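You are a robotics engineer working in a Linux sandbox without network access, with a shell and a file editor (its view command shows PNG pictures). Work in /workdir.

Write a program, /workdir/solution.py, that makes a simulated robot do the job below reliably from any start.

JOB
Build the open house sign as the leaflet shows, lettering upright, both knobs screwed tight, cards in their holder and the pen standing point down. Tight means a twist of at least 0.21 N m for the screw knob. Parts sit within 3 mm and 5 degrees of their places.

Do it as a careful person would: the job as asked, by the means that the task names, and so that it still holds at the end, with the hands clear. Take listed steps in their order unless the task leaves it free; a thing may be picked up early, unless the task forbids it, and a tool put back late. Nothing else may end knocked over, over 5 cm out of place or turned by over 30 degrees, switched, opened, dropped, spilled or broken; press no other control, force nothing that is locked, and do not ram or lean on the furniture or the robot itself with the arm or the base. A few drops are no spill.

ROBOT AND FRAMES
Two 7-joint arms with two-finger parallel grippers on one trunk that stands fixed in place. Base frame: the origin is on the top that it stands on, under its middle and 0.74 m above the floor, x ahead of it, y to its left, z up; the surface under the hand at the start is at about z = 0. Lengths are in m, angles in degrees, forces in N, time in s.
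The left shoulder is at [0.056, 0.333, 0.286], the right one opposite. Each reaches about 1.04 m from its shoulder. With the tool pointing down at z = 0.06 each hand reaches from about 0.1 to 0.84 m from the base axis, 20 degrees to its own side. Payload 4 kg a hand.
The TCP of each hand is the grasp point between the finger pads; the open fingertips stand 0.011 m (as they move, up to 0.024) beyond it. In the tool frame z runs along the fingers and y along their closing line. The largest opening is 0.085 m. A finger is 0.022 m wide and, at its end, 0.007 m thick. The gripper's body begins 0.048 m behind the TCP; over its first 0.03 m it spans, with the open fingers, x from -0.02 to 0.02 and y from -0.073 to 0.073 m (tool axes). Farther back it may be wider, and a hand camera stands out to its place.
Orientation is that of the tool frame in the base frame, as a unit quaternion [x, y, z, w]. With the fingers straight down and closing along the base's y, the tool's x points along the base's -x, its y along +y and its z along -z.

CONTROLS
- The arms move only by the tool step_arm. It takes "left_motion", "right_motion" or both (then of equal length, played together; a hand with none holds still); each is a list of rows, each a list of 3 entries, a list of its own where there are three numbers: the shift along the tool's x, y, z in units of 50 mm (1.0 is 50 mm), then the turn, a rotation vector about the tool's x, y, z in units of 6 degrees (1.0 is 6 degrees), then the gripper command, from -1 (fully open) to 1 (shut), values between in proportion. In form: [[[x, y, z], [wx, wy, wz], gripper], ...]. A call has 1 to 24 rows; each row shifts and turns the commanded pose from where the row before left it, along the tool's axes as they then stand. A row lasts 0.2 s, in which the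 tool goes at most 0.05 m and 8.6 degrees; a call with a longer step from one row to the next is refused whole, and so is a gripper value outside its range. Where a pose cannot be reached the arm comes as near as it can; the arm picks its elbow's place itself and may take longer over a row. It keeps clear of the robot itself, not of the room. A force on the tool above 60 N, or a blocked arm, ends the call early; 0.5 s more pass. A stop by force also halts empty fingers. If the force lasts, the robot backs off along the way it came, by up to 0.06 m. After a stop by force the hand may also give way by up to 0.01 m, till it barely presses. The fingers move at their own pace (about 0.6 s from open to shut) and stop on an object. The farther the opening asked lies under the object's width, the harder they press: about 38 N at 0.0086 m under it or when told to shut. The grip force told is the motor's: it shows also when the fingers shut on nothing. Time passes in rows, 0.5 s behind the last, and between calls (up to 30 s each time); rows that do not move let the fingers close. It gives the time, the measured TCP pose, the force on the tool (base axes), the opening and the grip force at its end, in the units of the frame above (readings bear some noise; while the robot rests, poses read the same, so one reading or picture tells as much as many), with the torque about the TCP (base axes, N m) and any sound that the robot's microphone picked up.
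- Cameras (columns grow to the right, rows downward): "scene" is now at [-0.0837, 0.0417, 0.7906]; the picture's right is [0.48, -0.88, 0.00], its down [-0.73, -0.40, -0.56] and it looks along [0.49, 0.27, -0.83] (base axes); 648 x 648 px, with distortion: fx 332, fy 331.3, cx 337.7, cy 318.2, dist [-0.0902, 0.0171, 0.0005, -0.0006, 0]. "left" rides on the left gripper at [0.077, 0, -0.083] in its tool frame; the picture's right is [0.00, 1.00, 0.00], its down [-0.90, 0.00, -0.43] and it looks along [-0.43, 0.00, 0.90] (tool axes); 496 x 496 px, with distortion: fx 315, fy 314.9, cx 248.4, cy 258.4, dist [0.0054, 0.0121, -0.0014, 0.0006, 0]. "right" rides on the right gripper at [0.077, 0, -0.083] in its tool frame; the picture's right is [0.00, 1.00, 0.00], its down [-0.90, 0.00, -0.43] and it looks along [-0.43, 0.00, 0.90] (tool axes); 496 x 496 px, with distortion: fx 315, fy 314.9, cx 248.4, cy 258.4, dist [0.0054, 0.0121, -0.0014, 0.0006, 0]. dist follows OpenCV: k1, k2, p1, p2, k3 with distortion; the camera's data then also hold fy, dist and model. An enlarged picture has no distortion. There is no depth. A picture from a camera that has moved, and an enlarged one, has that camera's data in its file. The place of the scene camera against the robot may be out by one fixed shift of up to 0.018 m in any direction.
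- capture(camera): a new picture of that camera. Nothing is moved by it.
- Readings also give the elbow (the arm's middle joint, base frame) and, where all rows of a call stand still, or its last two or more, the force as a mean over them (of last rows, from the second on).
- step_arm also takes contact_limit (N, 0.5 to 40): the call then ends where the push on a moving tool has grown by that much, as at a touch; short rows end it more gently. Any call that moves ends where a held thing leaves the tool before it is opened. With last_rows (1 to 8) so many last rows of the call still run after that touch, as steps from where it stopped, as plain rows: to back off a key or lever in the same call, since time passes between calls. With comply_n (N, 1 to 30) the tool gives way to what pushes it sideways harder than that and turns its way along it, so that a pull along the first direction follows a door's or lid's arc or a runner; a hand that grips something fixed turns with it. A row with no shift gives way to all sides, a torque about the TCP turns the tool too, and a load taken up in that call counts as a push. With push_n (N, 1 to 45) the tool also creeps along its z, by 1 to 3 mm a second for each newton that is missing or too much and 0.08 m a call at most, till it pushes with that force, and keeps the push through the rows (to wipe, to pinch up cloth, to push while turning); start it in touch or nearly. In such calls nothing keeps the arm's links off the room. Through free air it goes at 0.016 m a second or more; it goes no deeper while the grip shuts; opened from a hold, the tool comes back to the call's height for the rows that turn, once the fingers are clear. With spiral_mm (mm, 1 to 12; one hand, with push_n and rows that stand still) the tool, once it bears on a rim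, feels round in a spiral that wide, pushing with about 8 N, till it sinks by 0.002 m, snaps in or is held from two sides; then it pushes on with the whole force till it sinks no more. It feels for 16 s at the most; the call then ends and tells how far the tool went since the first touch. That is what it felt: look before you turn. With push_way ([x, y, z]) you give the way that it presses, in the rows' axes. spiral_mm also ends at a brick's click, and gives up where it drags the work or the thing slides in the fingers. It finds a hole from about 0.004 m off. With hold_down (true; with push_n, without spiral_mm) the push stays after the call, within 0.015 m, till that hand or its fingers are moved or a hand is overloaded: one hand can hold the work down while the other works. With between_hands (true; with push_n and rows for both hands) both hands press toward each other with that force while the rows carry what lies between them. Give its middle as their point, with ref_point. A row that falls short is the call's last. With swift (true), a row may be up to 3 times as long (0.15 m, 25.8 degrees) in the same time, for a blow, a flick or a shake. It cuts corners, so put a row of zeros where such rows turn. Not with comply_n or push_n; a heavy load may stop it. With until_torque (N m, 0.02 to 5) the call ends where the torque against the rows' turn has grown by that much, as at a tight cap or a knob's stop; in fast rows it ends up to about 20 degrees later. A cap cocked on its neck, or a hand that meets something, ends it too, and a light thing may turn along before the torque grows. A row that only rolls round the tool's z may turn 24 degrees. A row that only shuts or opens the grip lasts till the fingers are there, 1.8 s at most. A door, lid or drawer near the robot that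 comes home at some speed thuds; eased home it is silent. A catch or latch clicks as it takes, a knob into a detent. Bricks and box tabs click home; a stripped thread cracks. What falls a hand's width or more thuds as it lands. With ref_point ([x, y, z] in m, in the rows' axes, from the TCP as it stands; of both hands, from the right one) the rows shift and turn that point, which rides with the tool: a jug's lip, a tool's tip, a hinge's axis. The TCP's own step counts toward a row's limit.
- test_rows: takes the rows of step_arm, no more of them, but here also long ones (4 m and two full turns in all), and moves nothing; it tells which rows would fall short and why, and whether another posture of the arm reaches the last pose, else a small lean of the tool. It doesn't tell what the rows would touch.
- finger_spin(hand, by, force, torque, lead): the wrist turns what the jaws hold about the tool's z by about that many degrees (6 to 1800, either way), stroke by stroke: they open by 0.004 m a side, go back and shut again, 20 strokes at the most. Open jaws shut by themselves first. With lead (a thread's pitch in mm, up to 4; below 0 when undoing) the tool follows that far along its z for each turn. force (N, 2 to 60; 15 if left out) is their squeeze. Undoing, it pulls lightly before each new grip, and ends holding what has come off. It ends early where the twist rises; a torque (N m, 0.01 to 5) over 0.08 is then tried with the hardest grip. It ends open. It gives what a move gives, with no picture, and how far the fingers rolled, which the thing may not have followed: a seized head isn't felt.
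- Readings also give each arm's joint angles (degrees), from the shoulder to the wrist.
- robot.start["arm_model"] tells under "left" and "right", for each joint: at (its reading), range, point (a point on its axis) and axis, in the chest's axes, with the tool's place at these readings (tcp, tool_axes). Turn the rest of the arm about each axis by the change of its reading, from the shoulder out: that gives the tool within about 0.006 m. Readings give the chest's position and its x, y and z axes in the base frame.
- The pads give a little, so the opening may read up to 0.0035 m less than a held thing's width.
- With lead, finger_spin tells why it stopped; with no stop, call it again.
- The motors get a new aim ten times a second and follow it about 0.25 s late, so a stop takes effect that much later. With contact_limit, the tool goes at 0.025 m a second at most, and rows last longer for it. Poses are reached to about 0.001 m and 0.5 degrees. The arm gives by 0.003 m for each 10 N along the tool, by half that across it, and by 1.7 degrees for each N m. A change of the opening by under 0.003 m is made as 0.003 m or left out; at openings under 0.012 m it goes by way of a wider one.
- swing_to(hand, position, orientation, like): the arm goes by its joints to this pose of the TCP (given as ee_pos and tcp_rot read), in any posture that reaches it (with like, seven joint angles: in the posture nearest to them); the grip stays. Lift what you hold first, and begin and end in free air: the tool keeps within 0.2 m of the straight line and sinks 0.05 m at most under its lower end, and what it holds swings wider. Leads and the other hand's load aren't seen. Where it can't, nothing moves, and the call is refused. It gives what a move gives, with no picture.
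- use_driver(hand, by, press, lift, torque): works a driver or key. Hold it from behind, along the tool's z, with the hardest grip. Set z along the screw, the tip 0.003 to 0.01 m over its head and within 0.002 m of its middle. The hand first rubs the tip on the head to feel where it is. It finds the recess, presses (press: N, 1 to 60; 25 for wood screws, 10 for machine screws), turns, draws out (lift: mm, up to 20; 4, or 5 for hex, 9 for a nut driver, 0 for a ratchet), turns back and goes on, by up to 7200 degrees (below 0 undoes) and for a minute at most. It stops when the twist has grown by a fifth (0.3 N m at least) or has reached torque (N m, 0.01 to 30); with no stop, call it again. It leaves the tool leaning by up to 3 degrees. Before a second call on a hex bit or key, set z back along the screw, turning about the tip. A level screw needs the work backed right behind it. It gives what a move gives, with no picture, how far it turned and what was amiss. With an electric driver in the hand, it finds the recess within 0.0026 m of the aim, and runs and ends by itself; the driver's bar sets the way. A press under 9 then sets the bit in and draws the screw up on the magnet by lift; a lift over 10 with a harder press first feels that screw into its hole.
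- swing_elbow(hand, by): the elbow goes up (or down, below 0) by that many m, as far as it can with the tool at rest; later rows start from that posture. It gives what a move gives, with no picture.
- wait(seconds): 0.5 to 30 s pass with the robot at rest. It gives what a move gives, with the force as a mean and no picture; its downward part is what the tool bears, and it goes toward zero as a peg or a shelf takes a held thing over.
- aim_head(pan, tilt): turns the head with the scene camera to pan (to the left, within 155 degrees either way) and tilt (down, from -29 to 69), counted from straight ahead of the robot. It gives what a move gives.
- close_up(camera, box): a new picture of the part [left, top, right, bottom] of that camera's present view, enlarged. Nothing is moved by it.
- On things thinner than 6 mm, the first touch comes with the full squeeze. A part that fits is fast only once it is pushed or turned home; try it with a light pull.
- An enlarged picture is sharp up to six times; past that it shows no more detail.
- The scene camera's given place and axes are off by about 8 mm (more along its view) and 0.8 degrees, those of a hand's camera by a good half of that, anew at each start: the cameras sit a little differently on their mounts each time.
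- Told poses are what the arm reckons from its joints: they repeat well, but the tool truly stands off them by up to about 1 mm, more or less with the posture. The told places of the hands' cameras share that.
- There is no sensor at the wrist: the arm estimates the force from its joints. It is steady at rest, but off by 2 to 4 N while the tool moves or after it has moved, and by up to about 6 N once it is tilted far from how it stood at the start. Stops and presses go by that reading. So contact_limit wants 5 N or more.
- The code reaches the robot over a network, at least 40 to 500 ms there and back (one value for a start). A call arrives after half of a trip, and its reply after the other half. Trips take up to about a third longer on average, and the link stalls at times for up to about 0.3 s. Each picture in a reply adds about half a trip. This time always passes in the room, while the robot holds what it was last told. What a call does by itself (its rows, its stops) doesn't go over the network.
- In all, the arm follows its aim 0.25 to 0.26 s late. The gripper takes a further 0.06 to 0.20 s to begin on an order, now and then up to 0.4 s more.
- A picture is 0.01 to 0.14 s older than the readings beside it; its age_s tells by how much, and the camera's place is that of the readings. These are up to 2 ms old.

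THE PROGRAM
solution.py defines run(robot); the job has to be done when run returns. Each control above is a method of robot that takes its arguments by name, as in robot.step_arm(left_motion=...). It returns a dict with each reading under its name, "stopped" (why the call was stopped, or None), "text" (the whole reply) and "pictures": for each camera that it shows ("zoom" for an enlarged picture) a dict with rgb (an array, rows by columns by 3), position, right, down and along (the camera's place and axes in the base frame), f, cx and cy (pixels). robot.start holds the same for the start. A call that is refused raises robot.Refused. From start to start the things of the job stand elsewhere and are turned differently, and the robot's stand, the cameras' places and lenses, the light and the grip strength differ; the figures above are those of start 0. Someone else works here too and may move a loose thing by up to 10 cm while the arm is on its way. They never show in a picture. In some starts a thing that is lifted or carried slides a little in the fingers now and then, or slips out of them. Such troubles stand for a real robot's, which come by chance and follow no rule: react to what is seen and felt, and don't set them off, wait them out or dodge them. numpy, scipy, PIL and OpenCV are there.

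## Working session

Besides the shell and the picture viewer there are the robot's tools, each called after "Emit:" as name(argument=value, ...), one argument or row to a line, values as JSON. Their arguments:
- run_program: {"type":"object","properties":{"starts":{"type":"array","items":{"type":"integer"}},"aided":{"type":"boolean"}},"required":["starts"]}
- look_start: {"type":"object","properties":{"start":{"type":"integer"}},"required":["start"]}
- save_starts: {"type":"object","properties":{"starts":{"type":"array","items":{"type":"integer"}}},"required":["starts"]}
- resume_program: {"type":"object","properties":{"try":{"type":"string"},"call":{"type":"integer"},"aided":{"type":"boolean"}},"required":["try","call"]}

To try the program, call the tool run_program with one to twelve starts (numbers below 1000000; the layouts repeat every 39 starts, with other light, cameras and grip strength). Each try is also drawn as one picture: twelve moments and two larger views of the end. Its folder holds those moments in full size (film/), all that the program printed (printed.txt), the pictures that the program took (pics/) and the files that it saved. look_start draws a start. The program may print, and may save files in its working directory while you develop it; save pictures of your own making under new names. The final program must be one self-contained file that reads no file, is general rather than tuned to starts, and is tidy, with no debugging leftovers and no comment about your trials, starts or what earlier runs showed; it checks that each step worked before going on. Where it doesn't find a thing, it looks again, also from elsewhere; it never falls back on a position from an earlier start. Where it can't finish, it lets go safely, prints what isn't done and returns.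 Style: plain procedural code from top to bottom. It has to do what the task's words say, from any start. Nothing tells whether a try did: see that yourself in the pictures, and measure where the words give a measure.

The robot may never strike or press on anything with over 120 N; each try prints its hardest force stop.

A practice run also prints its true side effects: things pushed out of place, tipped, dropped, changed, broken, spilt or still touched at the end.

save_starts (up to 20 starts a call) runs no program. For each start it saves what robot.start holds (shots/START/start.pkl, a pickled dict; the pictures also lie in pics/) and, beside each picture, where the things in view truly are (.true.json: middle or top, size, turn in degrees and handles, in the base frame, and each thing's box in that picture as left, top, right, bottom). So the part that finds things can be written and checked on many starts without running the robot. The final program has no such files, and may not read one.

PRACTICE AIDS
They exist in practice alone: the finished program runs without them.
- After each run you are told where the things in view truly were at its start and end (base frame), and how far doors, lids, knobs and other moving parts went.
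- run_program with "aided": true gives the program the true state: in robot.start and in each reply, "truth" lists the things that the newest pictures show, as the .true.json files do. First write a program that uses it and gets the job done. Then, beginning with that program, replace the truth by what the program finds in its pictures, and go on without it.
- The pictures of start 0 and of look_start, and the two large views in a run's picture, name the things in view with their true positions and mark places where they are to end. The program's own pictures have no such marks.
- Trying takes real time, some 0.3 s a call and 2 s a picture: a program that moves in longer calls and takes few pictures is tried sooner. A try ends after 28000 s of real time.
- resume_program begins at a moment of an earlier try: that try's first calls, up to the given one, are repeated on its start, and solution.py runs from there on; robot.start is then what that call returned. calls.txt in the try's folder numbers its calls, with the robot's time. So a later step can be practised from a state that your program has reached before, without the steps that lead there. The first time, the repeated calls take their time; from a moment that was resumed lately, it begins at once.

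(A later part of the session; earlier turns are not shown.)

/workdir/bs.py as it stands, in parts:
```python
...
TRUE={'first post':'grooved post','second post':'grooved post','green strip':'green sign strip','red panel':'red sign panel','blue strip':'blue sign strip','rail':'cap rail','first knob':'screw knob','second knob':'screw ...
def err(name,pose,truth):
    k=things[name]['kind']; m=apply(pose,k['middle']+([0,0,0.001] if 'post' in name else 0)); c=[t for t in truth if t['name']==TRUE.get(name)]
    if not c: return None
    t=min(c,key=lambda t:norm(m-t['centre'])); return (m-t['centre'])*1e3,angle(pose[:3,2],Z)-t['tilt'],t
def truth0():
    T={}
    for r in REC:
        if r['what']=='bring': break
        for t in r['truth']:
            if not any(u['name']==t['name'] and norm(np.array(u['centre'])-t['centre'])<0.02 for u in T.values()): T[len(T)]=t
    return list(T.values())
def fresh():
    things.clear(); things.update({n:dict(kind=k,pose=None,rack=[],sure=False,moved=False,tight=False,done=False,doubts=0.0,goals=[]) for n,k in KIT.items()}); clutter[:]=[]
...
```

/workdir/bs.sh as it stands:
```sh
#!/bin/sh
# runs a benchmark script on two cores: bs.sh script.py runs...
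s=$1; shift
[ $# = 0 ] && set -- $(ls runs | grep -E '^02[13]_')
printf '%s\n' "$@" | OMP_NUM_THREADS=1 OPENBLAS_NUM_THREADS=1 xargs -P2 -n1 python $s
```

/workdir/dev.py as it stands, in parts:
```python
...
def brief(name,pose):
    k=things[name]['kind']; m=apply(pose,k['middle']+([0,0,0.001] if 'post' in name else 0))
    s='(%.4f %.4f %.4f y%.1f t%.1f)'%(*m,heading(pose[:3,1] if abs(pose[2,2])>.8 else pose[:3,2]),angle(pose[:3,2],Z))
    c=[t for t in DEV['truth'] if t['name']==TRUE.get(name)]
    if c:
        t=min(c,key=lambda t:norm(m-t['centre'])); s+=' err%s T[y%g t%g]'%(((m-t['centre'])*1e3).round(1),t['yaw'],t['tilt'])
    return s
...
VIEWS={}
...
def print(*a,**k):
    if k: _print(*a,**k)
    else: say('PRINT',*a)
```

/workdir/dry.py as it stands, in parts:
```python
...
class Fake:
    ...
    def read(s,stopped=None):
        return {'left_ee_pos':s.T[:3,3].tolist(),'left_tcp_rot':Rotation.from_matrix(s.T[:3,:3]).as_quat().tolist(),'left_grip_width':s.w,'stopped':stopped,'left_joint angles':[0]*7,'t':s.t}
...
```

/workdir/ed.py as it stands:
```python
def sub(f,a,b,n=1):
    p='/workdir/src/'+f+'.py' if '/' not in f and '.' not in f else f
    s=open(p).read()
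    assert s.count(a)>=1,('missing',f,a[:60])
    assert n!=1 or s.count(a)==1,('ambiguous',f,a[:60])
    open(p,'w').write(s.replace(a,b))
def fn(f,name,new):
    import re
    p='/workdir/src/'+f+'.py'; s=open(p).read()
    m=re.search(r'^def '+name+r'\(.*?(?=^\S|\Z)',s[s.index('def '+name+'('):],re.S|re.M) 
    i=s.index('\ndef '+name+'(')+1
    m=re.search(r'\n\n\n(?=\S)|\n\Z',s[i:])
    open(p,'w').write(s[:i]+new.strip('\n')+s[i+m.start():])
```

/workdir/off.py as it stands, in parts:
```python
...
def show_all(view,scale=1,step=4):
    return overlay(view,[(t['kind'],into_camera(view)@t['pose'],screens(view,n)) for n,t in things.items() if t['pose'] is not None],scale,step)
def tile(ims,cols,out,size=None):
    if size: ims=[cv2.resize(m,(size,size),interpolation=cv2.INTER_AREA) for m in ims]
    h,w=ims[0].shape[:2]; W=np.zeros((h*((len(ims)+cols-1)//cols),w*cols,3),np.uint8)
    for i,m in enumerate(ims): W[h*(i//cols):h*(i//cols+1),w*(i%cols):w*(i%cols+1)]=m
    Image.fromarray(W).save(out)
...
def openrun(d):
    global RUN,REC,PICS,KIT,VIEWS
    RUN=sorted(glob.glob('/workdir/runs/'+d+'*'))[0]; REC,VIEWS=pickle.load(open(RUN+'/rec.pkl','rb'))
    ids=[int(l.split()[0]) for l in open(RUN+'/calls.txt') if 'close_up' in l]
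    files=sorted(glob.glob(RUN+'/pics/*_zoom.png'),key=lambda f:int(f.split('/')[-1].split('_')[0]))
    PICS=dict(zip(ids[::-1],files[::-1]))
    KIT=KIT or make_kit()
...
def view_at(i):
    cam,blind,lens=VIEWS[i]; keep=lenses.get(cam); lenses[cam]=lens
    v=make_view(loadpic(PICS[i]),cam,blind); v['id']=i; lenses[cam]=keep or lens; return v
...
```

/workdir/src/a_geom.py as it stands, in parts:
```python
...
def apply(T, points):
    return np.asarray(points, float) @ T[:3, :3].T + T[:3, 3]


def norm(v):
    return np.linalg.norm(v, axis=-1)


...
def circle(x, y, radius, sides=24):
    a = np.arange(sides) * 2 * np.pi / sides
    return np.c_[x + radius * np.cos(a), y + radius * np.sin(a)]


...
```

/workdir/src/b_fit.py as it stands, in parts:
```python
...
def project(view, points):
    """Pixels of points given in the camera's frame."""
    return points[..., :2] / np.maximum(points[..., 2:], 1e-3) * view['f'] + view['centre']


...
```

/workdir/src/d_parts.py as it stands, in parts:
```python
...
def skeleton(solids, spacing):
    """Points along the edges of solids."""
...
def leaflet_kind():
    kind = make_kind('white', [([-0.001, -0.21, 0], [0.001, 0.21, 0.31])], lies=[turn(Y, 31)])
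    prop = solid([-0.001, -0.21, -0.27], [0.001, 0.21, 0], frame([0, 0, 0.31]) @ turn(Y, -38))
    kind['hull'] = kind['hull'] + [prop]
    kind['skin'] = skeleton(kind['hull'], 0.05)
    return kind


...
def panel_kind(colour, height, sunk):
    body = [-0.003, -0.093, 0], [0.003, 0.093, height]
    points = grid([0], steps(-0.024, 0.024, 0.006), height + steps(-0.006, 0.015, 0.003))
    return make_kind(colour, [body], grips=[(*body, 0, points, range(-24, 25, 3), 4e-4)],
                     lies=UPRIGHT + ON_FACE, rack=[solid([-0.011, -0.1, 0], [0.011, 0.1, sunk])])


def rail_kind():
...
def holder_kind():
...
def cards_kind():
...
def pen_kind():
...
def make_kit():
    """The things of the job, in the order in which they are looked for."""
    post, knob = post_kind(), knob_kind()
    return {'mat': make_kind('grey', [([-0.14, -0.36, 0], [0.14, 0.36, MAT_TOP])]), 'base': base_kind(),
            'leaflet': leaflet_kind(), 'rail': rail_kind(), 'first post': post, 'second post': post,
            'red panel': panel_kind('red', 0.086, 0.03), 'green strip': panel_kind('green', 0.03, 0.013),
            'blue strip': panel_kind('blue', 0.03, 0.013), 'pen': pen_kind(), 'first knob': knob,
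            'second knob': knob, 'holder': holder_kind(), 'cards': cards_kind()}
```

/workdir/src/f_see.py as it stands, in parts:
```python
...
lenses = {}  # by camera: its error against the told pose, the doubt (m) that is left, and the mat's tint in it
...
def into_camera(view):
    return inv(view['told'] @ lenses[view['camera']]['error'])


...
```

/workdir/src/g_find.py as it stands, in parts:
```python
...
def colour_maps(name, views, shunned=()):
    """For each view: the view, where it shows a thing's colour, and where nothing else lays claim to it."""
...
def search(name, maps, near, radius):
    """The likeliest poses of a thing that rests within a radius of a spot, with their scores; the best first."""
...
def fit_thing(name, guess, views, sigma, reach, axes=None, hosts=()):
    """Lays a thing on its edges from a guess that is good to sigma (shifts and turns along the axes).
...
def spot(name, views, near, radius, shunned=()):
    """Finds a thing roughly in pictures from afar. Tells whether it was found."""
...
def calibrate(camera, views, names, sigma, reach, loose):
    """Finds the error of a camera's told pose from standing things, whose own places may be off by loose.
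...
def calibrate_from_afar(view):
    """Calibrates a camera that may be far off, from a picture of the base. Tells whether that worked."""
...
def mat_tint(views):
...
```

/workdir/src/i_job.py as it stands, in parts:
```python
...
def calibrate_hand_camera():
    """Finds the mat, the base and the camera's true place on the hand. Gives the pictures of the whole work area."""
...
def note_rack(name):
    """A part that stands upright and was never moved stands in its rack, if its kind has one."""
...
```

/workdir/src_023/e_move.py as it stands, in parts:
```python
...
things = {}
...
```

```bash
cd /workdir && cp -r src src_024 && cat lg && ./lg 024_start7 0 70 | cut -c1-190
```

```text
#!/bin/bash
# lg RUN [from_call] [to_call]
awk -v a=${2:-24} -v b=${3:-99999} '($1+0>=a && $1+0<=b) || $1+0==0' /workdir/runs/$1*/log.txt | grep -v " swing " | cut -c1-210
 14  35.9    fit mat pic 8 n 2 sh 0.58 p 0.84 (0.3543 0.3896 0.0040 y90.3 t0.0) 
 14  35.9 spot mat (0.3543 0.3896 0.0040 y90.3 t0.0) 0.5s
 14  35.9 calibrate 0.57 left [ 0.7 -0.8 -4.8 -0.1  0.2 -0.2] 
 14  35.9    fit base pic 8 n 2 sh 0.76 p 0.91 (0.2956 0.3903 0.0210 y90.0 t0.0) 
 14  35.9 spot base (0.2956 0.3903 0.0210 y90.0 t0.0) 0.2s
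 14  35.9 calibrate 0.84 left [ 1.1 -0.1 -3.4 -0.1  0.1 -0.2] (0.2954 0.3905 0.0210 y90.1 t0.0)
 21  42.7 calibrate 0.82 scene [-0.8  1.5  2.6 -0.3  0.2  0.1] (0.2954 0.3905 0.0210 y90.1 t0.0)
 21  42.7 spot leaflet (0.5900 0.4040 0.1334 y88.8 t31.0) 0.6s
 21  42.7 spot rail (0.4313 0.3912 0.0250 y90.0 t0.0) err[1.3 1.2 0. ] T[y-90 t0] 1.5s
 21  42.7 spot first post (0.4550 0.6003 0.1010 y177.0 t0.0) err[-0.   0.3 -0. ] T[y90 t0] 2.5s
 21  42.7 spot second post (0.3250 0.6674 0.0180 y-89.8 t90.0) err[-130.   -22.6  -83. ] T[y-90 t0] 2.4s
 21  42.7 spot red panel (0.3905 0.6405 0.0510 y90.0 t0.0) err[ 0.5 -4.5  0. ] T[y-90 t0] 0.3s
 21  42.7 spot green strip False 0.3s
 21  42.7 spot blue strip (0.2600 0.6440 0.0230 y90.1 t0.0) err[-0. -1.  0.] T[y-90 t0] 0.6s
 21  42.7 spot pen (0.4254 0.1557 0.0720 y79.5 t0.0) err[0.4 0.7 0. ] T[y-90 t0] 0.8s
 21  42.7 spot first knob (0.4403 0.2392 0.0266 y97.5 t0.0) err[0.3 2.2 3.6] T[y60 t90] 0.2s
 21  42.7 spot second knob (0.2304 0.1674 0.0267 y72.5 t0.0) err[ 1.4 -1.6  3.6] T[y-148 t90] 0.1s
 21  42.7 spot holder (0.2074 0.0043 0.0140 y148.3 t0.0) err[0.4 0.3 0. ] T[y148 t0] 1.2s
 21  42.7 spot cards (0.3404 0.1055 0.0335 y90.4 t0.0) err[ 0.4  0.5 -0.5] T[y-90 t0] 1.0s
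 30  74.7 calibrate 0.89 left [ 1.6  0.1 -2.  -0.2  0.1 -0.2] (0.2954 0.3901 0.0210 y90.0 t0.0) err[0.4 0.1 0. ] T[y-90 t0]
 30  74.7 calibrate 0.90 left [ 1.7  0.3 -2.1 -0.1  0.1 -0.2] (0.2954 0.3901 0.0210 y90.0 t0.0) err[0.4 0.1 0. ] T[y-90 t0]
 30  74.7 calibrate 0.73 scene [-1.  -1.2  1.1 -0.5  0.2  0.1] (0.2954 0.3901 0.0210 y90.0 t0.0) err[0.4 0.1 0. ] T[y-90 t0]
 30  74.7 calibrate 0.73 scene [-0.9 -1.7  0.7 -0.5  0.2  0.1] (0.2954 0.3901 0.0210 y90.0 t0.0) err[0.4 0.1 0. ] T[y-90 t0]
 39  89.6    fit cards pic 35 n 1 sh 0.74 p 0.74 (0.3404 0.1051 0.0327 y90.0 t0.3) err[ 0.4  0.1 -1.3] T[y-90 t0] 
 39  89.6    fit cards pic 35 n 3 sh 0.74 p 0.75 (0.3403 0.1051 0.0326 y90.0 t0.4) err[ 0.3  0.1 -1.4] T[y-90 t0] 
 39  89.6    fit cards pic 35 n 2 sh 0.71 p 0.73 (0.3406 0.1051 0.0335 y90.1 t0.0) err[ 0.6  0.1 -0.5] T[y-90 t0] 
 39  89.6    fit cards pic 35 n 3 sh 0.71 p 0.73 (0.3406 0.1051 0.0335 y90.1 t0.0) err[ 0.6  0.1 -0.5] T[y-90 t0] 
 39  89.6    fit cards pic 35 n 20 sh 0.74 p 0.74 (0.3404 0.1051 0.0327 y90.0 t0.3) err[ 0.4  0.1 -1.3] T[y-90 t0] 
 39  89.6    fit cards pic 35 n 3 sh 0.74 p 0.75 (0.3403 0.1051 0.0326 y90.0 t0.4) err[ 0.3  0.1 -1.4] T[y-90 t0] 
 39  89.6    fit cards pic 35 n 16 sh 0.71 p 0.73 (0.3406 0.1051 0.0335 y-89.9 t0.0) err[ 0.6  0.1 -0.5] T[y-90 t0] 
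 39  89.6    fit cards pic 35 n 3 sh 0.71 p 0.73 (0.3406 0.1051 0.0335 y-89.9 t0.0) err[ 0.6  0.1 -0.5] T[y-90 t0] 
 47 101.7    fit holder pic 43 n 1 sh 0.74 p 0.69 (0.2074 0.0037 0.0139 y148.3 t1.2) err[ 0.4 -0.3 -0.1] T[y148 t0] 
 47 101.7    fit holder pic 43 n 5 sh 0.74 p 0.69 (0.2074 0.0037 0.0139 y148.3 t1.3) err[ 0.4 -0.3 -0.1] T[y148 t0] 
 47 101.7    fit holder pic 43 n 2 sh 0.75 p 0.69 (0.2075 0.0039 0.0140 y148.3 t0.0) err[ 0.5 -0.1  0. ] T[y148 t0] 
 47 101.7    fit holder pic 43 n 5 sh 0.75 p 0.69 (0.2075 0.0039 0.0140 y148.3 t0.0) err[ 0.5 -0.1  0. ] T[y148 t0] 
 47 101.7    fit holder pic 43 n 24 sh 0.74 p 0.69 (0.2074 0.0037 0.0139 y148.3 t1.2) err[ 0.4 -0.3 -0.1] T[y148 t0] 
 47 101.7    fit holder pic 43 n 5 sh 0.74 p 0.69 (0.2074 0.0037 0.0139 y148.3 t1.3) err[ 0.4 -0.3 -0.1] T[y148 t0] 
 47 101.7    fit holder pic 43 n 16 sh 0.75 p 0.69 (0.2075 0.0039 0.0140 y148.3 t0.0) err[ 0.5 -0.1  0. ] T[y148 t0] 
 47 101.7    fit holder pic 43 n 5 sh 0.75 p 0.69 (0.2075 0.0039 0.0140 y148.3 t0.0) err[ 0.5 -0.1  0. ] T[y148 t0] 
 55 115.8    fit second knob pic 51 n 1 sh 0.50 p 0.91 (0.2310 0.1661 0.0259 y72.7 t1.5) err[ 2.  -2.9  2.9] T[y-148 t90] 
 55 115.8    fit second knob pic 51 n 3 sh 0.50 p 0.91 (0.2309 0.1661 0.0258 y72.8 t1.9) err[ 1.9 -2.9  2.8] T[y-148 t90] 
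 55 115.8    fit second knob pic 51 n 2 sh 0.48 p 0.91 (0.2314 0.1660 0.0267 y72.7 t0.0) err[ 2.4 -3.   3.7] T[y-148 t90] 
 55 115.8    fit second knob pic 51 n 1 sh 0.49 p 0.91 (0.2314 0.1660 0.0267 y72.7 t0.0) err[ 2.4 -3.   3.7] T[y-148 t90] 
 55 115.8    fit second knob pic 51 n 6 sh 0.84 p 0.93 (0.2286 0.1696 0.0239 y-43.7 t99.1) err[-0.4  0.6  0.9] T[y-148 t90] 
 55 115.8    fit second knob pic 51 n 3 sh 0.84 p 0.93 (0.2286 0.1697 0.0239 y-43.8 t98.2) err[-0.4  0.7  0.9] T[y-148 t90] 
 55 115.8    fit second knob pic 51 n 4 sh 0.88 p 0.93 (0.2290 0.1695 0.0227 y-45.4 t90.0) err[-0.   0.5 -0.3] T[y-148 t90] 
 55 115.8    fit second knob pic 51 n 3 sh 0.87 p 0.93 (0.2290 0.1695 0.0227 y-45.4 t90.0) err[-0.   0.5 -0.3] T[y-148 t90] 
 63 126.0    fit first knob pic 59 n 1 sh 0.40 p 0.91 (0.4407 0.2384 0.0262 y97.6 t0.7) err[0.7 1.4 3.2] T[y60 t90] 
 63 126.0    fit first knob pic 59 n 3 sh 0.41 p 0.91 (0.4407 0.2384 0.0259 y98.0 t1.6) err[0.7 1.4 2.9] T[y60 t90] 
 63 126.0    fit first knob pic 59 n 2 sh 0.40 p 0.91 (0.4408 0.2383 0.0267 y98.1 t0.0) err[0.8 1.3 3.6] T[y60 t90] 
 63 126.0    fit first knob pic 59 n 1 sh 0.39 p 0.91 (0.4408 0.2383 0.0267 y98.1 t0.0) err[0.8 1.3 3.6] T[y60 t90] 
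 63 126.0    fit first knob pic 59 n 6 sh 0.67 p 0.92 (0.4408 0.2371 0.0232 y179.1 t90.2) err[0.8 0.1 0.2] T[y60 t90] 
 63 126.0    fit first knob pic 59 n 3 sh 0.67 p 0.92 (0.4408 0.2371 0.0229 y179.1 t90.3) err[ 0.8  0.1 -0.1] T[y60 t90] 
 63 126.0    fit first knob pic 59 n 4 sh 0.66 p 0.93 (0.4407 0.2371 0.0227 y179.1 t90.0) err[ 0.7  0.1 -0.3] T[y60 t90] 
 63 126.0    fit first knob pic 59 n 3 sh 0.66 p 0.93 (0.4407 0.2371 0.0227 y179.1 t90.0) err[ 0.7  0.1 -0.3] T[y60 t90] 
 14  36.0    fit mat pic 8 n 4 sh 0.29 p 0.82 (0.3514 0.4479 0.0040 y89.9 t0.0) 
 14  36.0 spot mat (0.3514 0.4479 0.0040 y89.9 t0.0) 0.6s
 14  36.0 calibrate 0.55 left [ 1.2  0.6 -7.7 -0.   0.3 -0.1] 
 14  36.0    fit base pic 8 n 2 sh 0.72 p 0.88 (0.2945 0.4397 0.0210 y90.3 t0.0) 
 14  36.0 spot base (0.2945 0.4397 0.0210 y90.3 t0.0) 0.2s
 14  36.0 calibrate 0.77 left [ 1.   1.5 -6.7 -0.   0.3 -0.2] (0.2946 0.4396 0.0210 y90.2 t0.0)
 21  43.6 calibrate 0.81 scene [-11.9  -8.7  18.9  -0.2   0.2   0.5] (0.2946 0.4396 0.0210 y90.2 t0.0)
 21  43.6 spot leaflet (0.6481 0.3828 0.1334 y89.6 t31.0) 0.7s
 21  43.6 spot rail (0.4303 0.4399 0.0250 y90.0 t0.0) err[ 0.3 -0.1  0. ] T[y-90 t0] 1.3s
 21  43.6 spot first post (0.4547 0.6498 0.1010 y179.1 t0.0) err[-0.3 -0.2 -0. ] T[y90 t0] 2.4s
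 21  43.6 spot second post (0.4552 0.7413 0.1010 y171.6 t0.0) err[ 0.2  1.3 -0. ] T[y-90 t0] 2.5s
 21  43.6 spot red panel (0.3933 0.7424 0.0510 y92.0 t0.0) err[ 3.3 47.4  0. ] T[y-90 t0] 0.3s
 21  43.6 spot green strip (0.3234 0.6955 0.0230 y90.0 t0.0) err[-1.6  0.5  0. ] T[y-90 t0] 0.6s
 21  43.6 spot blue strip (0.2577 0.6958 0.0230 y91.0 t0.0) err[-2.3  0.8  0. ] T[y-90 t0] 0.6s
 21  43.6 spot pen (0.4246 0.2046 0.0720 y84.7 t0.0) err[-0.4 -0.4  0. ] T[y-90 t0] 0.8s
 21  43.6 spot first knob (0.1745 0.3664 0.0186 y62.5 t0.0) err[ 1.5 -3.6  3.6] T[y37 t90] 0.2s
 21  43.6 spot second knob (0.4426 0.2636 0.0267 y117.5 t0.0) err[-0.4  0.6  3.6] T[y101 t90] 0.1s
 21  43.6 spot holder (0.2338 0.1037 0.0220 y90.0 t0.0) err[-5.2 -0.3  0. ] T[y89 t0] 1.3s
 21  43.6 spot cards (0.3536 0.0441 0.0070 y97.7 t90.0) err[-0.4 -0.9  0. ] T[y8 t90] 0.9s
 30  76.3 calibrate 0.83 left [ 0.1  4.7 -6.3  0.3  0.4 -0.2] (0.2949 0.4399 0.0210 y90.0 t0.0) err[-0.1 -0.1  0. ] T[y-90 t0]
 30  76.3 calibrate 0.85 left [-0.1  5.5 -6.3  0.4  0.4 -0.2] (0.2949 0.4399 0.0210 y90.0 t0.0) err[-0.1 -0.1  0. ] T[y-90 t0]
 30  76.3 calibrate 0.85 scene [ -9.2 -11.   19.8  -0.3   0.1   0.7] (0.2949 0.4399 0.0210 y90.0 t0.0) err[-0.1 -0.1  0. ] T[y-90 t0]
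 30  76.3 calibrate 0.85 scene [ -8.8 -11.3  19.8  -0.4   0.1   0.7] (0.2949 0.4399 0.0210 y90.0 t0.0) err[-0.1 -0.1  0. ] T[y-90 t0]
 38  90.7    fit cards pic 34 n 1 sh 0.64 p 0.82 (0.3544 0.0446 0.0064 y98.1 t89.0) err[ 0.4 -0.4 -0.6] T[y8 t90] 
 38  90.7    fit cards pic 34 n 3 sh 0.63 p 0.82 (0.3544 0.0447 0.0064 y98.1 t88.8) err[ 0.4 -0.3 -0.6] T[y8 t90] 
 38  90.7    fit cards pic 34 n 2 sh 0.63 p 0.84 (0.3544 0.0446 0.0070 y98.1 t90.0) err[ 0.4 -0.4  0. ] T[y8 t90] 
 38  90.7    fit cards pic 34 n 3 sh 0.63 p 0.84 (0.3545 0.0446 0.0070 y98.1 t90.0) err[ 0.5 -0.4  0. ] T[y8 t90] 
 38  90.7    fit cards pic 34 n 12 sh 0.62 p 0.82 (0.3544 0.0446 0.0064 y-81.9 t91.0) err[ 0.4 -0.4 -0.6] T[y8 t90] 
 38  90.7    fit cards pic 34 n 3 sh 0.61 p 0.82 (0.3544 0.0447 0.0064 y-81.9 t91.3) err[ 0.4 -0.3 -0.6] T[y8 t90] 
 38  90.7    fit cards pic 34 n 12 sh 0.61 p 0.84 (0.3545 0.0446 0.0070 y-81.9 t90.0) err[ 0.5 -0.4  0. ] T[y8 t90] 
 38  90.7    fit cards pic 34 n 3 sh 0.61 p 0.84 (0.3545 0.0446 0.0070 y-81.9 t90.0) err[ 0.5 -0.4  0. ] T[y8 t90] 
 46 102.4    fit holder pic 42 n 1 sh 0.60 p 0.60 (0.2346 0.1038 0.0215 y89.5 t0.4) err[-4.4 -0.2 -0.5] T[y89 t0] 
 46 102.4    fit holder pic 42 n 5 sh 0.82 p 0.58 (0.2388 0.1038 0.0211 y89.4 t0.6) err[-0.2 -0.2 -0.9] T[y89 t0] 
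 46 102.4    fit holder pic 42 n 2 sh 0.77 p 0.55 (0.2392 0.1037 0.0220 y89.4 t0.0) err[ 0.2 -0.3  0. ] T[y89 t0] 
 46 102.4    fit holder pic 42 n 5 sh 0.77 p 0.55 (0.2392 0.1037 0.0220 y89.4 t0.0) err[ 0.2 -0.3  0. ] T[y89 t0] 
 46 102.4    fit holder pic 42 n 24 sh 0.62 p 0.59 (0.2367 0.1034 0.0152 y89.5 t0.6) err[-2.3 -0.6 -6.8] T[y89 t0] 
 46 102.4    fit holder pic 42 n 5 sh 0.62 p 0.68 (0.2369 0.1076 0.0154 y89.4 t0.3) err[-2.1  3.6 -6.6] T[y89 t0] 
 46 102.4    fit holder pic 42 n 10 sh 0.60 p 0.59 (0.2347 0.1037 0.0220 y89.4 t0.0) err[-4.3 -0.3  0. ] T[y89 t0] 
 46 102.4    fit holder pic 42 n 5 sh 0.77 p 0.55 (0.2392 0.1037 0.0220 y89.4 t0.0) err[ 0.2 -0.3  0. ] T[y89 t0] 
 54 116.1    fit second knob pic 50 n 1 sh 0.47 p 0.91 (0.4427 0.2631 0.0261 y117.4 t0.9) err[-0.3  0.1  3.1] T[y101 t90] 
 54 116.1    fit second knob pic 50 n 3 sh 0.48 p 0.91 (0.4427 0.2631 0.0261 y117.2 t1.5) err[-0.3  0.1  3.1] T[y101 t90] 
 54 116.1    fit second knob pic 50 n 2 sh 0.45 p 0.90 (0.4430 0.2631 0.0267 y117.6 t0.0) err[0.  0.1 3.6] T[y101 t90] 
 54 116.1    fit second knob pic 50 n 1 sh 0.45 p 0.90 (0.4430 0.2631 0.0267 y117.8 t0.0) err[0.  0.1 3.6] T[y101 t90] 
 54 116.1    fit second knob pic 50 n 6 sh 0.68 p 0.90 (0.4426 0.2630 0.0225 y-156.0 t89.4) err[-0.4 -0.  -0.5] T[y101 t90] 
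 54 116.1    fit second knob pic 50 n 3 sh 0.71 p 0.90 (0.4425 0.2630 0.0224 y-156.3 t89.4) err[-0.5 -0.  -0.6] T[y101 t90] 
 54 116.1    fit second knob pic 50 n 5 sh 0.68 p 0.89 (0.4428 0.2629 0.0227 y-156.3 t90.0) err[-0.2 -0.1 -0.3] T[y101 t90] 
 54 116.1    fit second knob pic 50 n 3 sh 0.68 p 0.89 (0.4427 0.2632 0.0227 y-156.8 t90.0) err[-0.3  0.2 -0.3] T[y101 t90] 
 63 129.7    fit first knob pic 59 n 1 sh 0.46 p 0.92 (0.1747 0.3668 0.0184 y62.5 t1.0) err[ 1.7 -3.2  3.4] T[y37 t90] 
 63 129.7    fit first knob pic 59 n 3 sh 0.53 p 0.93 (0.1751 0.3671 0.0116 y63.3 t2.5) err[ 2.1 -2.9 -3.4] T[y37 t90] 
 63 129.7    fit first knob pic 59 n 1 sh 0.47 p 0.90 (0.1745 0.3666 0.0186 y62.3 t0.0) err[ 1.5 -3.4  3.6] T[y37 t90] 
 63 129.7    fit first knob pic 59 n 1 sh 0.48 p 0.91 (0.1745 0.3667 0.0186 y61.7 t0.0) err[ 1.5 -3.3  3.6] T[y37 t90] 
 63 129.7    fit first knob pic 59 n 6 sh 1.01 p 0.96 (0.1727 0.3701 0.0147 y-53.4 t90.2) err[-0.3  0.1 -0.3] T[y37 t90] 
 63 129.7    fit first knob pic 59 n 3 sh 1.01 p 0.96 (0.1727 0.3701 0.0146 y-53.2 t90.3) err[-0.3  0.1 -0.4] T[y37 t90] 
 63 129.7    fit first knob pic 59 n 5 sh 1.01 p 0.96 (0.1728 0.3701 0.0147 y-52.9 t90.0) err[-0.2  0.1 -0.3] T[y37 t90] 
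 63 129.7    fit first knob pic 59 n 3 sh 1.00 p 0.96 (0.1727 0.3701 0.0147 y-53.1 t90.0) err[-0.3  0.1 -0.3] T[y37 t90] 
 63 129.7 === bring first knob
 63 129.7 plan first knob cost 7.2 tool (0.179 0.362 0.031 lean 38 cam -53) grasp [-0.  16.5 28.4] to [0.455, 0.12, 0.008] t0 1.0s
 66 136.5    fit first knob pic 66 n 1 sh 0.90 p 0.93 (0.1738 0.3705 0.0147 y-53.1 t90.0) err[ 0.8  0.5 -0.3] T[y37 t90] 
 66 136.5 plan first knob cost 2.9 tool (0.180 0.363 0.031 lean 38 cam -53) grasp [-0.  16.5 28.4] to [0.455, 0.12, 0.008] t0 0.0s
 70 142.0 grip 0.000 -> 0.0300 22.9
```

```bash
cd /workdir && cat > lg <<'E'
#!/bin/bash
# lg RUN [from_call] [to_call]; of a run of fits on one picture only the last is shown
d=$(ls -d /workdir/runs/$1 /workdir/runs/$1* 2>/dev/null | head -1); [ -d /workdir/runs/$1 ] && d=/workdir/runs/$1
awk -v a=${2:-24} -v b=${3:-99999} '($1+0>=a && $1+0<=b) || $1+0==0' $d/log.txt | grep -v " swing " | awk '{ if ($3=="fit") { if (h!="" && $1!=k) print h; h=$0; k=$1 } else { if (h!="") print h; h=""; print } } END { if (h!="") print h }' | sed -e 's/; the commanded pose is now.* F / F /' -e 's/  */ /g' | cut -c1-170
E
sed -i "s|RUN=sorted(glob.glob('/workdir/runs/'+d+'\*'))\[0\]|RUN=(glob.glob('/workdir/runs/'+d) or sorted(glob.glob('/workdir/runs/'+d+'*')))[0]|" off.py; cat bs.py; cat bs2.py; cat sh.py
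```

```text
# survey benchmark: python bs.py [runs]
exec(open('/workdir/off.py').read())
TRUE={'first post':'grooved post','second post':'grooved post','green strip':'green sign strip','red panel':'red sign panel','blue strip':'blue sign strip','rail':'cap rail','first knob':'screw knob','second knob':'screw knob','holder':'card holder','cards':'business card pack','pen':'guest pen','base':'sign base','leaflet':'sign leaflet'}
def err(name,pose,truth):
    k=things[name]['kind']; m=apply(pose,k['middle']+([0,0,0.001] if 'post' in name else 0)); c=[t for t in truth if t['name']==TRUE.get(name)]
    if not c: return None
    t=min(c,key=lambda t:norm(m-t['centre'])); return (m-t['centre'])*1e3,angle(pose[:3,2],Z)-t['tilt'],t
def truth0():
    T={}
    for r in REC:
        if r['what']=='bring': break
        for t in r['truth']:
            if not any(u['name']==t['name'] and norm(np.array(u['centre'])-t['centre'])<0.02 for u in T.values()): T[len(T)]=t
    return list(T.values())
def fresh():
    things.clear(); things.update({n:dict(kind=k,pose=None,rack=[],sure=False,moved=False,tight=False,done=False,doubts=0.0,goals=[]) for n,k in KIT.items()}); clutter[:]=[]
def replay_survey(quiet=False):
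    ids=sorted(VIEWS); fresh(); T=truth0()
    far=[view_at(i) for i in ids[:3]]; near=[view_at(i) for i in ids[3:6]]; head=[view_at(i) for i in ids[6:8]]
    globals()['look_around']=lambda n:far
    calibrate_hand_camera()
    def report(tag):
        out=[]
        for n in list(things)[1:]:
            
            e=things[n]['pose'] is not None and err(n,things[n]['pose'],T)
            out.append('%s %s'%(n.replace('first ','').replace('second ','')[:4],'NONE' if e is False else '?' if e is None else '%.1f'%norm(e[0])+('/%.0f'%e[1])*int(abs(e[1])>9)))
        if not quiet: print(RUN[-11:],tag,' '.join(out),flush=True)
    for name in list(things)[2:]:
        spot(name,far,things['mat']['pose'][:3,3],0.5); note_rack(name)
    report('')
    return far,near,head,T,report
if __name__=='__main__':
    for d in sys.argv[1:] or [d[5:] for d in sorted(glob.glob('runs/02[13]_*'))]:
        openrun(d); replay_survey()
__name__='x'; exec(open('/workdir/bs.py').read())
openrun(sys.argv[1]); ids=sorted(VIEWS); fresh(); T=truth0()
far=[view_at(i) for i in ids[:3]]; near=[view_at(i) for i in ids[3:6]]; head=[view_at(i) for i in ids[6:8]]
look_around=lambda n:far
calibrate_hand_camera()
RACKED=['rail','first post','second post','red panel','green strip','blue strip','pen']
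def report(tag):
    out=[]
    for n in list(things)[1:]:
        if n=='leaflet' or things[n]['pose'] is None: continue
        e=err(n,things[n]['pose'],T)
        out.append('%s %s'%(n.replace('first ','').replace('second ','')[:4],'?' if e is None else '%.1f'%norm(e[0])+('/%.0f'%e[1])*int(abs(e[1])>9 and 'knob' not in n)))
    print(RUN[-11:],tag,' '.join(out),flush=True)
def herr():
    # head error at test points against the truth, by fitting with true places
    return offset(lenses['scene']['error'])*[1e3,1e3,1e3,1,1,1]
spot('leaflet',far,things['mat']['pose'][:3,3],0.5)
calibrate('left',near+far,['base'],0.003,0.004,0.003)
calibrate('left',near+far,['mat','base'],0.002,0.001,0.002)
lenses['scene']=dict(error=np.eye(4),doubt=0.015,tint=None); lenses['scene']['tint']=mat_tint(head[:1])
for v in head: v.pop('walnut',None)
ok=calibrate_from_afar(head[1]); e0=herr()
s1=calibrate('scene',head,['base','mat'],0.015,0.008,0); e1=herr()
lenses['scene']['tint']=mat_tint(head[:1])
for v in head: [v.pop(c,None) for c in COLOURS]
views=far+head[:1]
for n in ['leaflet']+RACKED: spot(n,views,things['mat']['pose'][:3,3],0.5); note_rack(n)
names=['base']+[n for n in RACKED if things[n]['pose'] is not None]
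s2=calibrate('scene',near+far+head,names,0.008,0.006,0.003); e2=herr()
s3=calibrate('scene',near+far+head,names,0.004,0.002,0.002); e3=herr()
for n in LOOSE: spot(n,views,things['mat']['pose'][:3,3],0.5)
report('')
# reference: the head's error from true places
keep=lenses['scene']['error']
for n in names:
    e=err(n,things[n]['pose'],T)
    if e: things[n]['pose']=shifted(things[n]['pose'],-e[0]*1e-3*[1,1,0])
calibrate('scene',head,names,0.01,0.002,0); ref=lenses['scene']['error']
B=things['base']['pose']; P=apply(B,[[0,0,0],[.035,.098,.17],[.035,-.098,.17],[0,-.3,0]])
def miss(E):
    a=apply(inv(head[0]['told']@E),P); b=apply(inv(head[0]['told']@ref),P); return (norm(a[:,:2]/a[:,2:]-b[:,:2]/b[:,2:])*b[:,2]*1e3).round(1)
print('     ',ok,'%.2f %.2f %.2f'%(s1,s2,s3),'first',miss(nudge(e1*[1e-3,1e-3,1e-3,1,1,1])),'final',miss(keep),e3.round(1))
if len(sys.argv)>2:
    name=sys.argv[2]; things[name].update(pose=None)
    k=things[name]['kind']; maps=colour_maps(name,views); F=search(name,maps,things['mat']['pose'][:3,3],0.5)
    for s,P in F[:6]:
        r=fit_thing(name,P,views,[.005,.005,0,0,0,3],0.006); print('%.2f'%s,brief(name,P),'->',brief(name,r['pose']),'sh %.2f p %.2f sc %.2f n %d'%(r['share'],r['paint'],r['score'],r['points']))
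    print([t for t in T if t['name']==TRUE[name]])
    ims=[]
    for v,c,f in maps:
        im=np.dstack([c*255,c*255*f,c*255*f+60*(1-f)]).clip(0,255).astype(np.uint8).copy()
        for (s,P),col in zip(F[:3],[(0,255,0),(255,255,0),(0,160,255)]):
            for u,w in project(v,apply(into_camera(v)@P,skeleton([k['outline']],0.004))): cv2.circle(im,(int(u),int(w)),0,col,-1)
        ims.append(im)
    tile(ims,4,sys.argv[3],450)
exec(open('/workdir/off.py').read())
openrun(sys.argv[1]); ids=[int(a) for a in sys.argv[4:]]
tile([shot(i,others=len(ids)<3) for i in ids],int(sys.argv[2]),'/workdir/a.png',int(sys.argv[3]))
```

```bash
cd /workdir && cat > sv.py <<'E'
# survey replay for runs >= 024: python sv.py RUN [name -> a.png]
__name__='x'; exec(open('/workdir/bs.py').read())
openrun(sys.argv[1]); ids=sorted(VIEWS); fresh(); T=truth0()
far=[view_at(i) for i in ids[:3]]; head=[view_at(i) for i in ids[3:7]]
look_around=lambda n:far
calibrate_hand_camera()
lenses['scene']=dict(error=np.eye(4),doubt=0.015,tint=None); lenses['scene']['tint']=mat_tint(head[:1])
calibrate_from_afar(head[2]); calibrate('scene',head,['mat','base'],0.015,0.008,0)
views=far+head[:1]
for name in list(things)[2:]:
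    if len(sys.argv)>2 and name==sys.argv[2]:
        k=things[name]['kind']; maps=colour_maps(name,views); F=search(name,maps,things['mat']['pose'][:3,3],0.5)
        for s,P in F[:6]:
            r=fit_thing(name,P,views,[.005,.005,0,0,0,3],0.006); print('%.2f'%s,brief(name,P),'->',brief(name,r['pose']),'sh %.2f p %.2f sc %.2f n %d'%(r['share'],r['paint'],r['score'],r['points']))
        print([t['centre'] for t in T if t['name']==TRUE[name]])
        ims=[]
        for v,c,f in maps:
            im=np.dstack([c*255,c*255*f,c*255*f+60*(1-f)]).clip(0,255).astype(np.uint8).copy()
            for (s,P),col in zip(F[:3],[(0,255,0),(255,255,0),(0,160,255)]):
                for u,w in project(v,apply(into_camera(v)@P,skeleton([k['outline']],0.004))): cv2.circle(im,(int(u),int(w)),0,col,-1)
            ims.append(im)
        tile([show_all(v,1,50) for v in views]+ims,4,'a.png',450)
    spot(name,views,things['mat']['pose'][:3,3],0.5); note_rack(name)
out=[]
for n in list(things)[1:]:
    e=things[n]['pose'] is not None and err(n,things[n]['pose'],T)
    out.append('%s %s'%(n.replace('first ','').replace('second ','')[:4],'NONE' if e is False else '?' if e is None else '%.1f'%norm(e[0])+('/%.0f'%e[1])*int(abs(e[1])>9 and 'knob' not in n)))
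print(RUN[-11:],' '.join(out),flush=True)
E
python sv.py 024_start7 'second post'
```

```text
0.54 (0.4556 0.6901 0.1000 yaw 134.5 tilt 0.0) -> (0.4557 0.6909 0.1000 yaw 134.9 tilt 0.0) sh 0.42 p 0.73 sc 0.59 n 123
0.43 (0.3239 0.6212 0.0180 yaw -0.3 tilt 90.0) -> (0.3251 0.6203 0.0180 yaw -0.1 tilt 90.0) sh 0.61 p 0.38 sc 0.66 n 145
0.37 (0.3256 0.5701 0.0180 yaw 1.0 tilt 90.0) -> (0.3252 0.5703 0.0180 yaw 0.4 tilt 90.0) sh 0.44 p 0.36 sc 0.49 n 103
0.37 (0.3239 0.6667 0.0180 yaw 0.3 tilt 90.0) -> (0.3250 0.6684 0.0180 yaw 0.2 tilt 90.0) sh 0.64 p 0.36 sc 0.68 n 167
0.36 (0.5972 0.2028 0.0100 yaw 88.7 tilt 90.0) -> (0.5967 0.2041 0.0100 yaw 89.1 tilt 90.0) sh 0.36 p 0.96 sc 0.59 n 84
0.28 (0.3256 0.5612 0.1000 yaw -171.9 tilt 0.0) -> (0.3254 0.5589 0.1000 yaw -172.0 tilt 0.0) sh 0.31 p 0.26 sc 0.32 n 57
[[0.455, 0.69, 0.101], [0.455, 0.6, 0.101]]
/024_start7 base 0.6 leaf 24.1/31 rail 1.8 post 0.3 post 155.9/90 red  4.5 gree NONE blue 1.0 pen 0.9 knob 4.3 knob 4.2 hold 0.5 card 0.8
```

View /workdir/a.png

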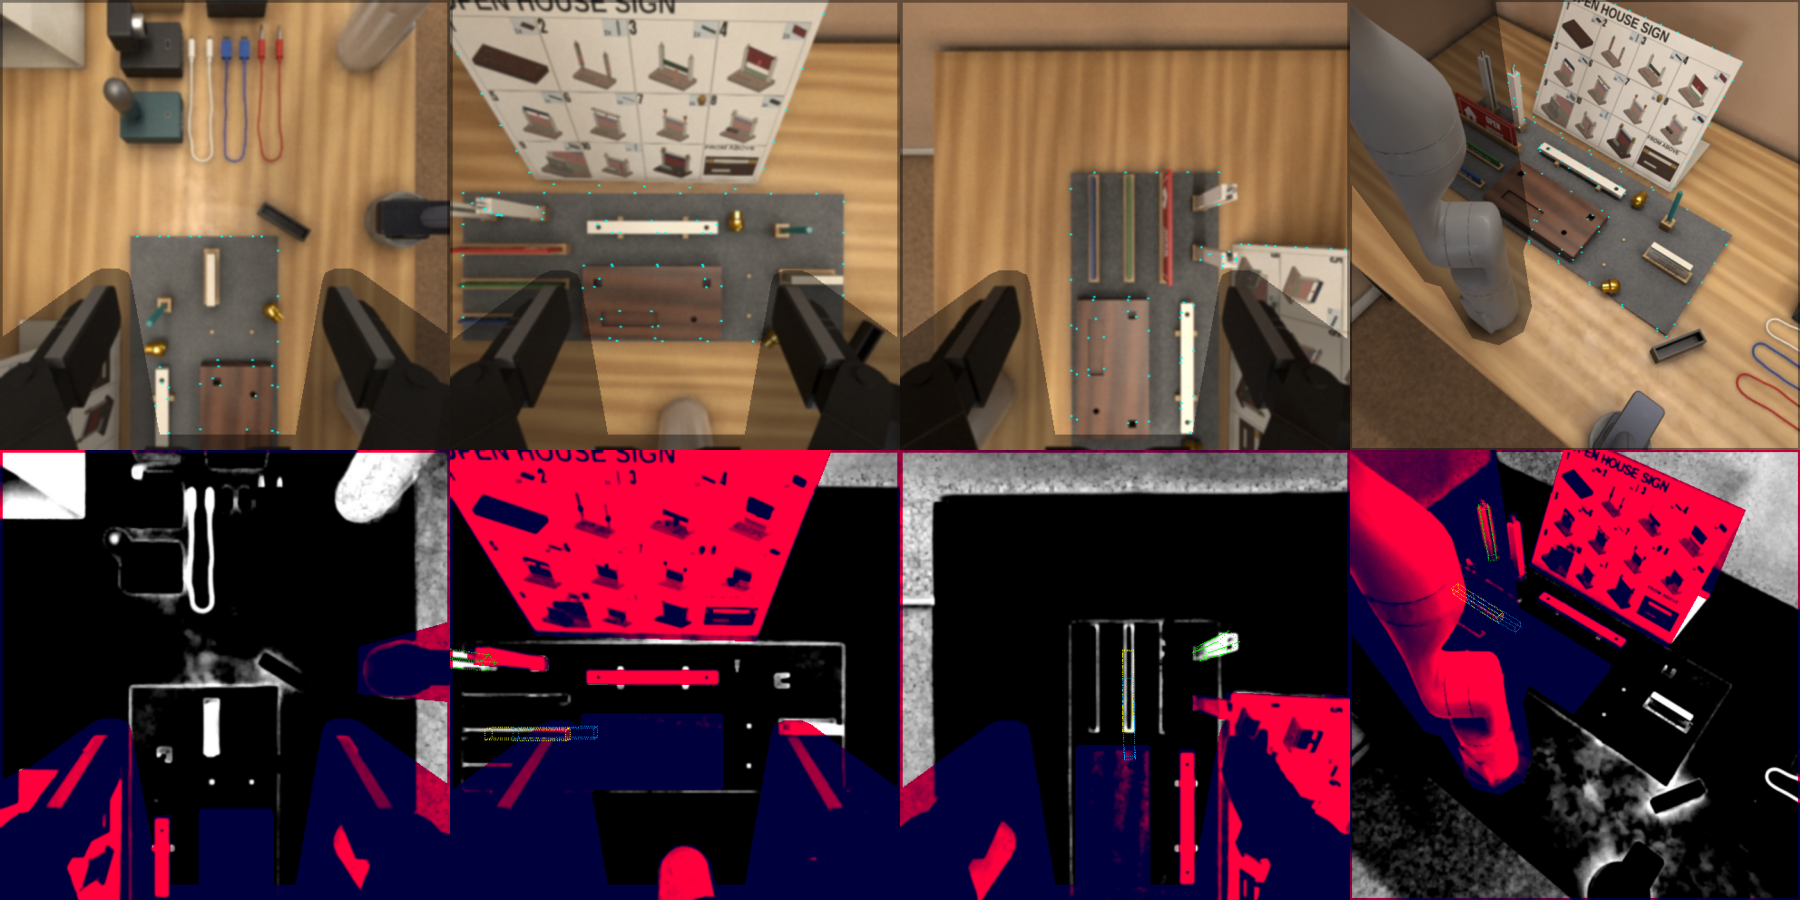

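```bash
cd /workdir && python - <<'E'
exec(open('ed.py').read())
sub('d_parts',"""            'leaflet': leaflet_kind(), 'rail': rail_kind(), 'first post': post, 'second post': post,
            'red panel': panel_kind('red', 0.086, 0.03), 'green strip': panel_kind('green', 0.03, 0.013),
            'blue strip': panel_kind('blue', 0.03, 0.013), 'pen': pen_kind(), 'first knob': knob,
            'second knob': knob, 'holder': holder_kind(), 'cards': cards_kind()}""","""            'leaflet': leaflet_kind(), 'red panel': panel_kind('red', 0.086, 0.03),
            'green strip': panel_kind('green', 0.03, 0.013), 'blue strip': panel_kind('blue', 0.03, 0.013),
            'pen': pen_kind(), 'rail': rail_kind(), 'first post': post, 'second post': post,
            'first knob': knob, 'second knob': knob, 'holder': holder_kind(), 'cards': cards_kind()}""")
E
python sv.py 024_start72 'red panel'; ./bs.sh sv.py $(ls runs | grep ^024)
```

```text
0.62 (0.3930 0.6906 0.0510 yaw 92.2 tilt 0.0) -> (0.3933 0.6905 0.0510 yaw 92.5 tilt 0.0) sh 0.25 p 0.32 sc 0.33 n 177
0.36 (0.3930 0.7431 0.0510 yaw 92.2 tilt 0.0) -> (0.3933 0.7424 0.0510 yaw 92.0 tilt 0.0) sh 0.25 p 0.45 sc 0.36 n 145
0.35 (0.3954 0.6619 0.0510 yaw -89.0 tilt 0.0) -> (0.3958 0.6616 0.0510 yaw -89.9 tilt 0.0) sh 0.22 p 0.21 sc 0.26 n 200
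0.34 (0.3882 0.7981 0.0510 yaw 94.4 tilt 0.0) -> (0.3880 0.7977 0.0510 yaw 94.3 tilt 0.0) sh 0.23 p 0.54 sc 0.36 n 127
0.22 (0.4217 0.7144 0.0110 yaw -91.2 tilt 90.0) -> (0.4215 0.7151 0.0110 yaw -90.1 tilt 90.0) sh 0.15 p 0.09 sc 0.17 n 179
0.20 (0.3691 0.7049 0.0110 yaw -95.6 tilt 90.0) -> (0.3691 0.7040 0.0110 yaw -95.3 tilt 90.0) sh 0.11 p 0.10 sc 0.13 n 170
[[0.39, 0.695, 0.051]]
024_start72 base 0.6 leaf 14.1/31 red  102.7 gree 1.7 blue 2.5 pen 0.6 rail 0.4 post 0.4 post 1.3 knob 5.4 knob 3.7 hold 5.2 card 1.0
/024_start0 base 1.0 leaf 25.4/31 red  4.6 gree 1.2 blue 4.6 pen 1.8 rail 0.5 post 1.8 post 1.2 knob 4.7 knob 4.4 hold 8.2 card 1.4
024_start40 base 0.6 leaf 15.9/31 red  42.9 gree 0.2 blue 0.4 pen 0.6 rail 0.9 post 0.6 post 0.6 knob 1.4 knob 7.8 hold 7.1 card 0.9
024_start41 base 0.9 leaf 15.7/31 red  85.2 gree 2.3 blue 2.3 pen 0.8 rail 1.5 post 0.9 post 0.3 knob 3.9 knob 3.8 hold 1.7 card 18.7/-90
024_start51 base 0.8 leaf 23.4/31 red  8.0 gree 3.8 blue 3.2 pen 0.6 rail 1.4 post 1.7 post 2.5 knob 2.1 knob 4.2 hold 5.6 card 0.9
024_start54 base 0.7 leaf 17.0/31 red  1.2 gree 1.2 blue 1.6 pen 0.1 rail 1.0 post 1.6 post 0.9 knob 5.3 knob 7.5 hold 6.4/-25 card 5.2
024_start55 base 0.7 leaf 710.9/31 red  47.2 gree 1.1 blue 1.5 pen 0.9 rail 0.4 post 0.1 post 1.6 knob 5.2 knob 7.5 hold 7.8/-16 card 0.9
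024_start59 base 1.1 leaf 18.7/31 red  42.5 gree 2.9 blue 5.2 pen 0.3 rail 0.5 post 1.3 post 1.3 knob 6.6 knob 5.2 hold 0.9 card 0.6
024_start64 base 0.6 leaf 25.7/31 red  1.4 gree 0.9 blue 3.7 pen 0.6 rail 0.2 post 0.4 post 0.6 knob 4.9 knob 6.6 hold 5.9 card 7.6/-10
024_start66 base 0.6 leaf 20.3/31 red  3.4 gree 0.9 blue 1.4 pen 0.9 rail 0.4 post 1.2 post 1.0 knob 5.2 knob 5.5 hold 6.5 card 1.6
024_start67 base 0.6 leaf 22.3/31 red  10.3 gree 2.2 blue 2.7 pen 1.5 rail 0.6 post 0.9 post 0.6 knob 6.0 knob 4.9 hold 3.8 card 1.0
/024_start7 base 0.6 leaf 24.1/31 red  4.5 gree 0.9 blue 1.0 pen 0.9 rail 1.8 post 0.3 post 430.6/90 knob 4.3 knob 4.2 hold 0.5 card 0.8
024_start72 base 0.6 leaf 14.1/31 red  102.7 gree 1.7 blue 2.5 pen 0.6 rail 0.4 post 0.4 post 1.3 knob 5.4 knob 3.7 hold 5.2 card 1.0
```

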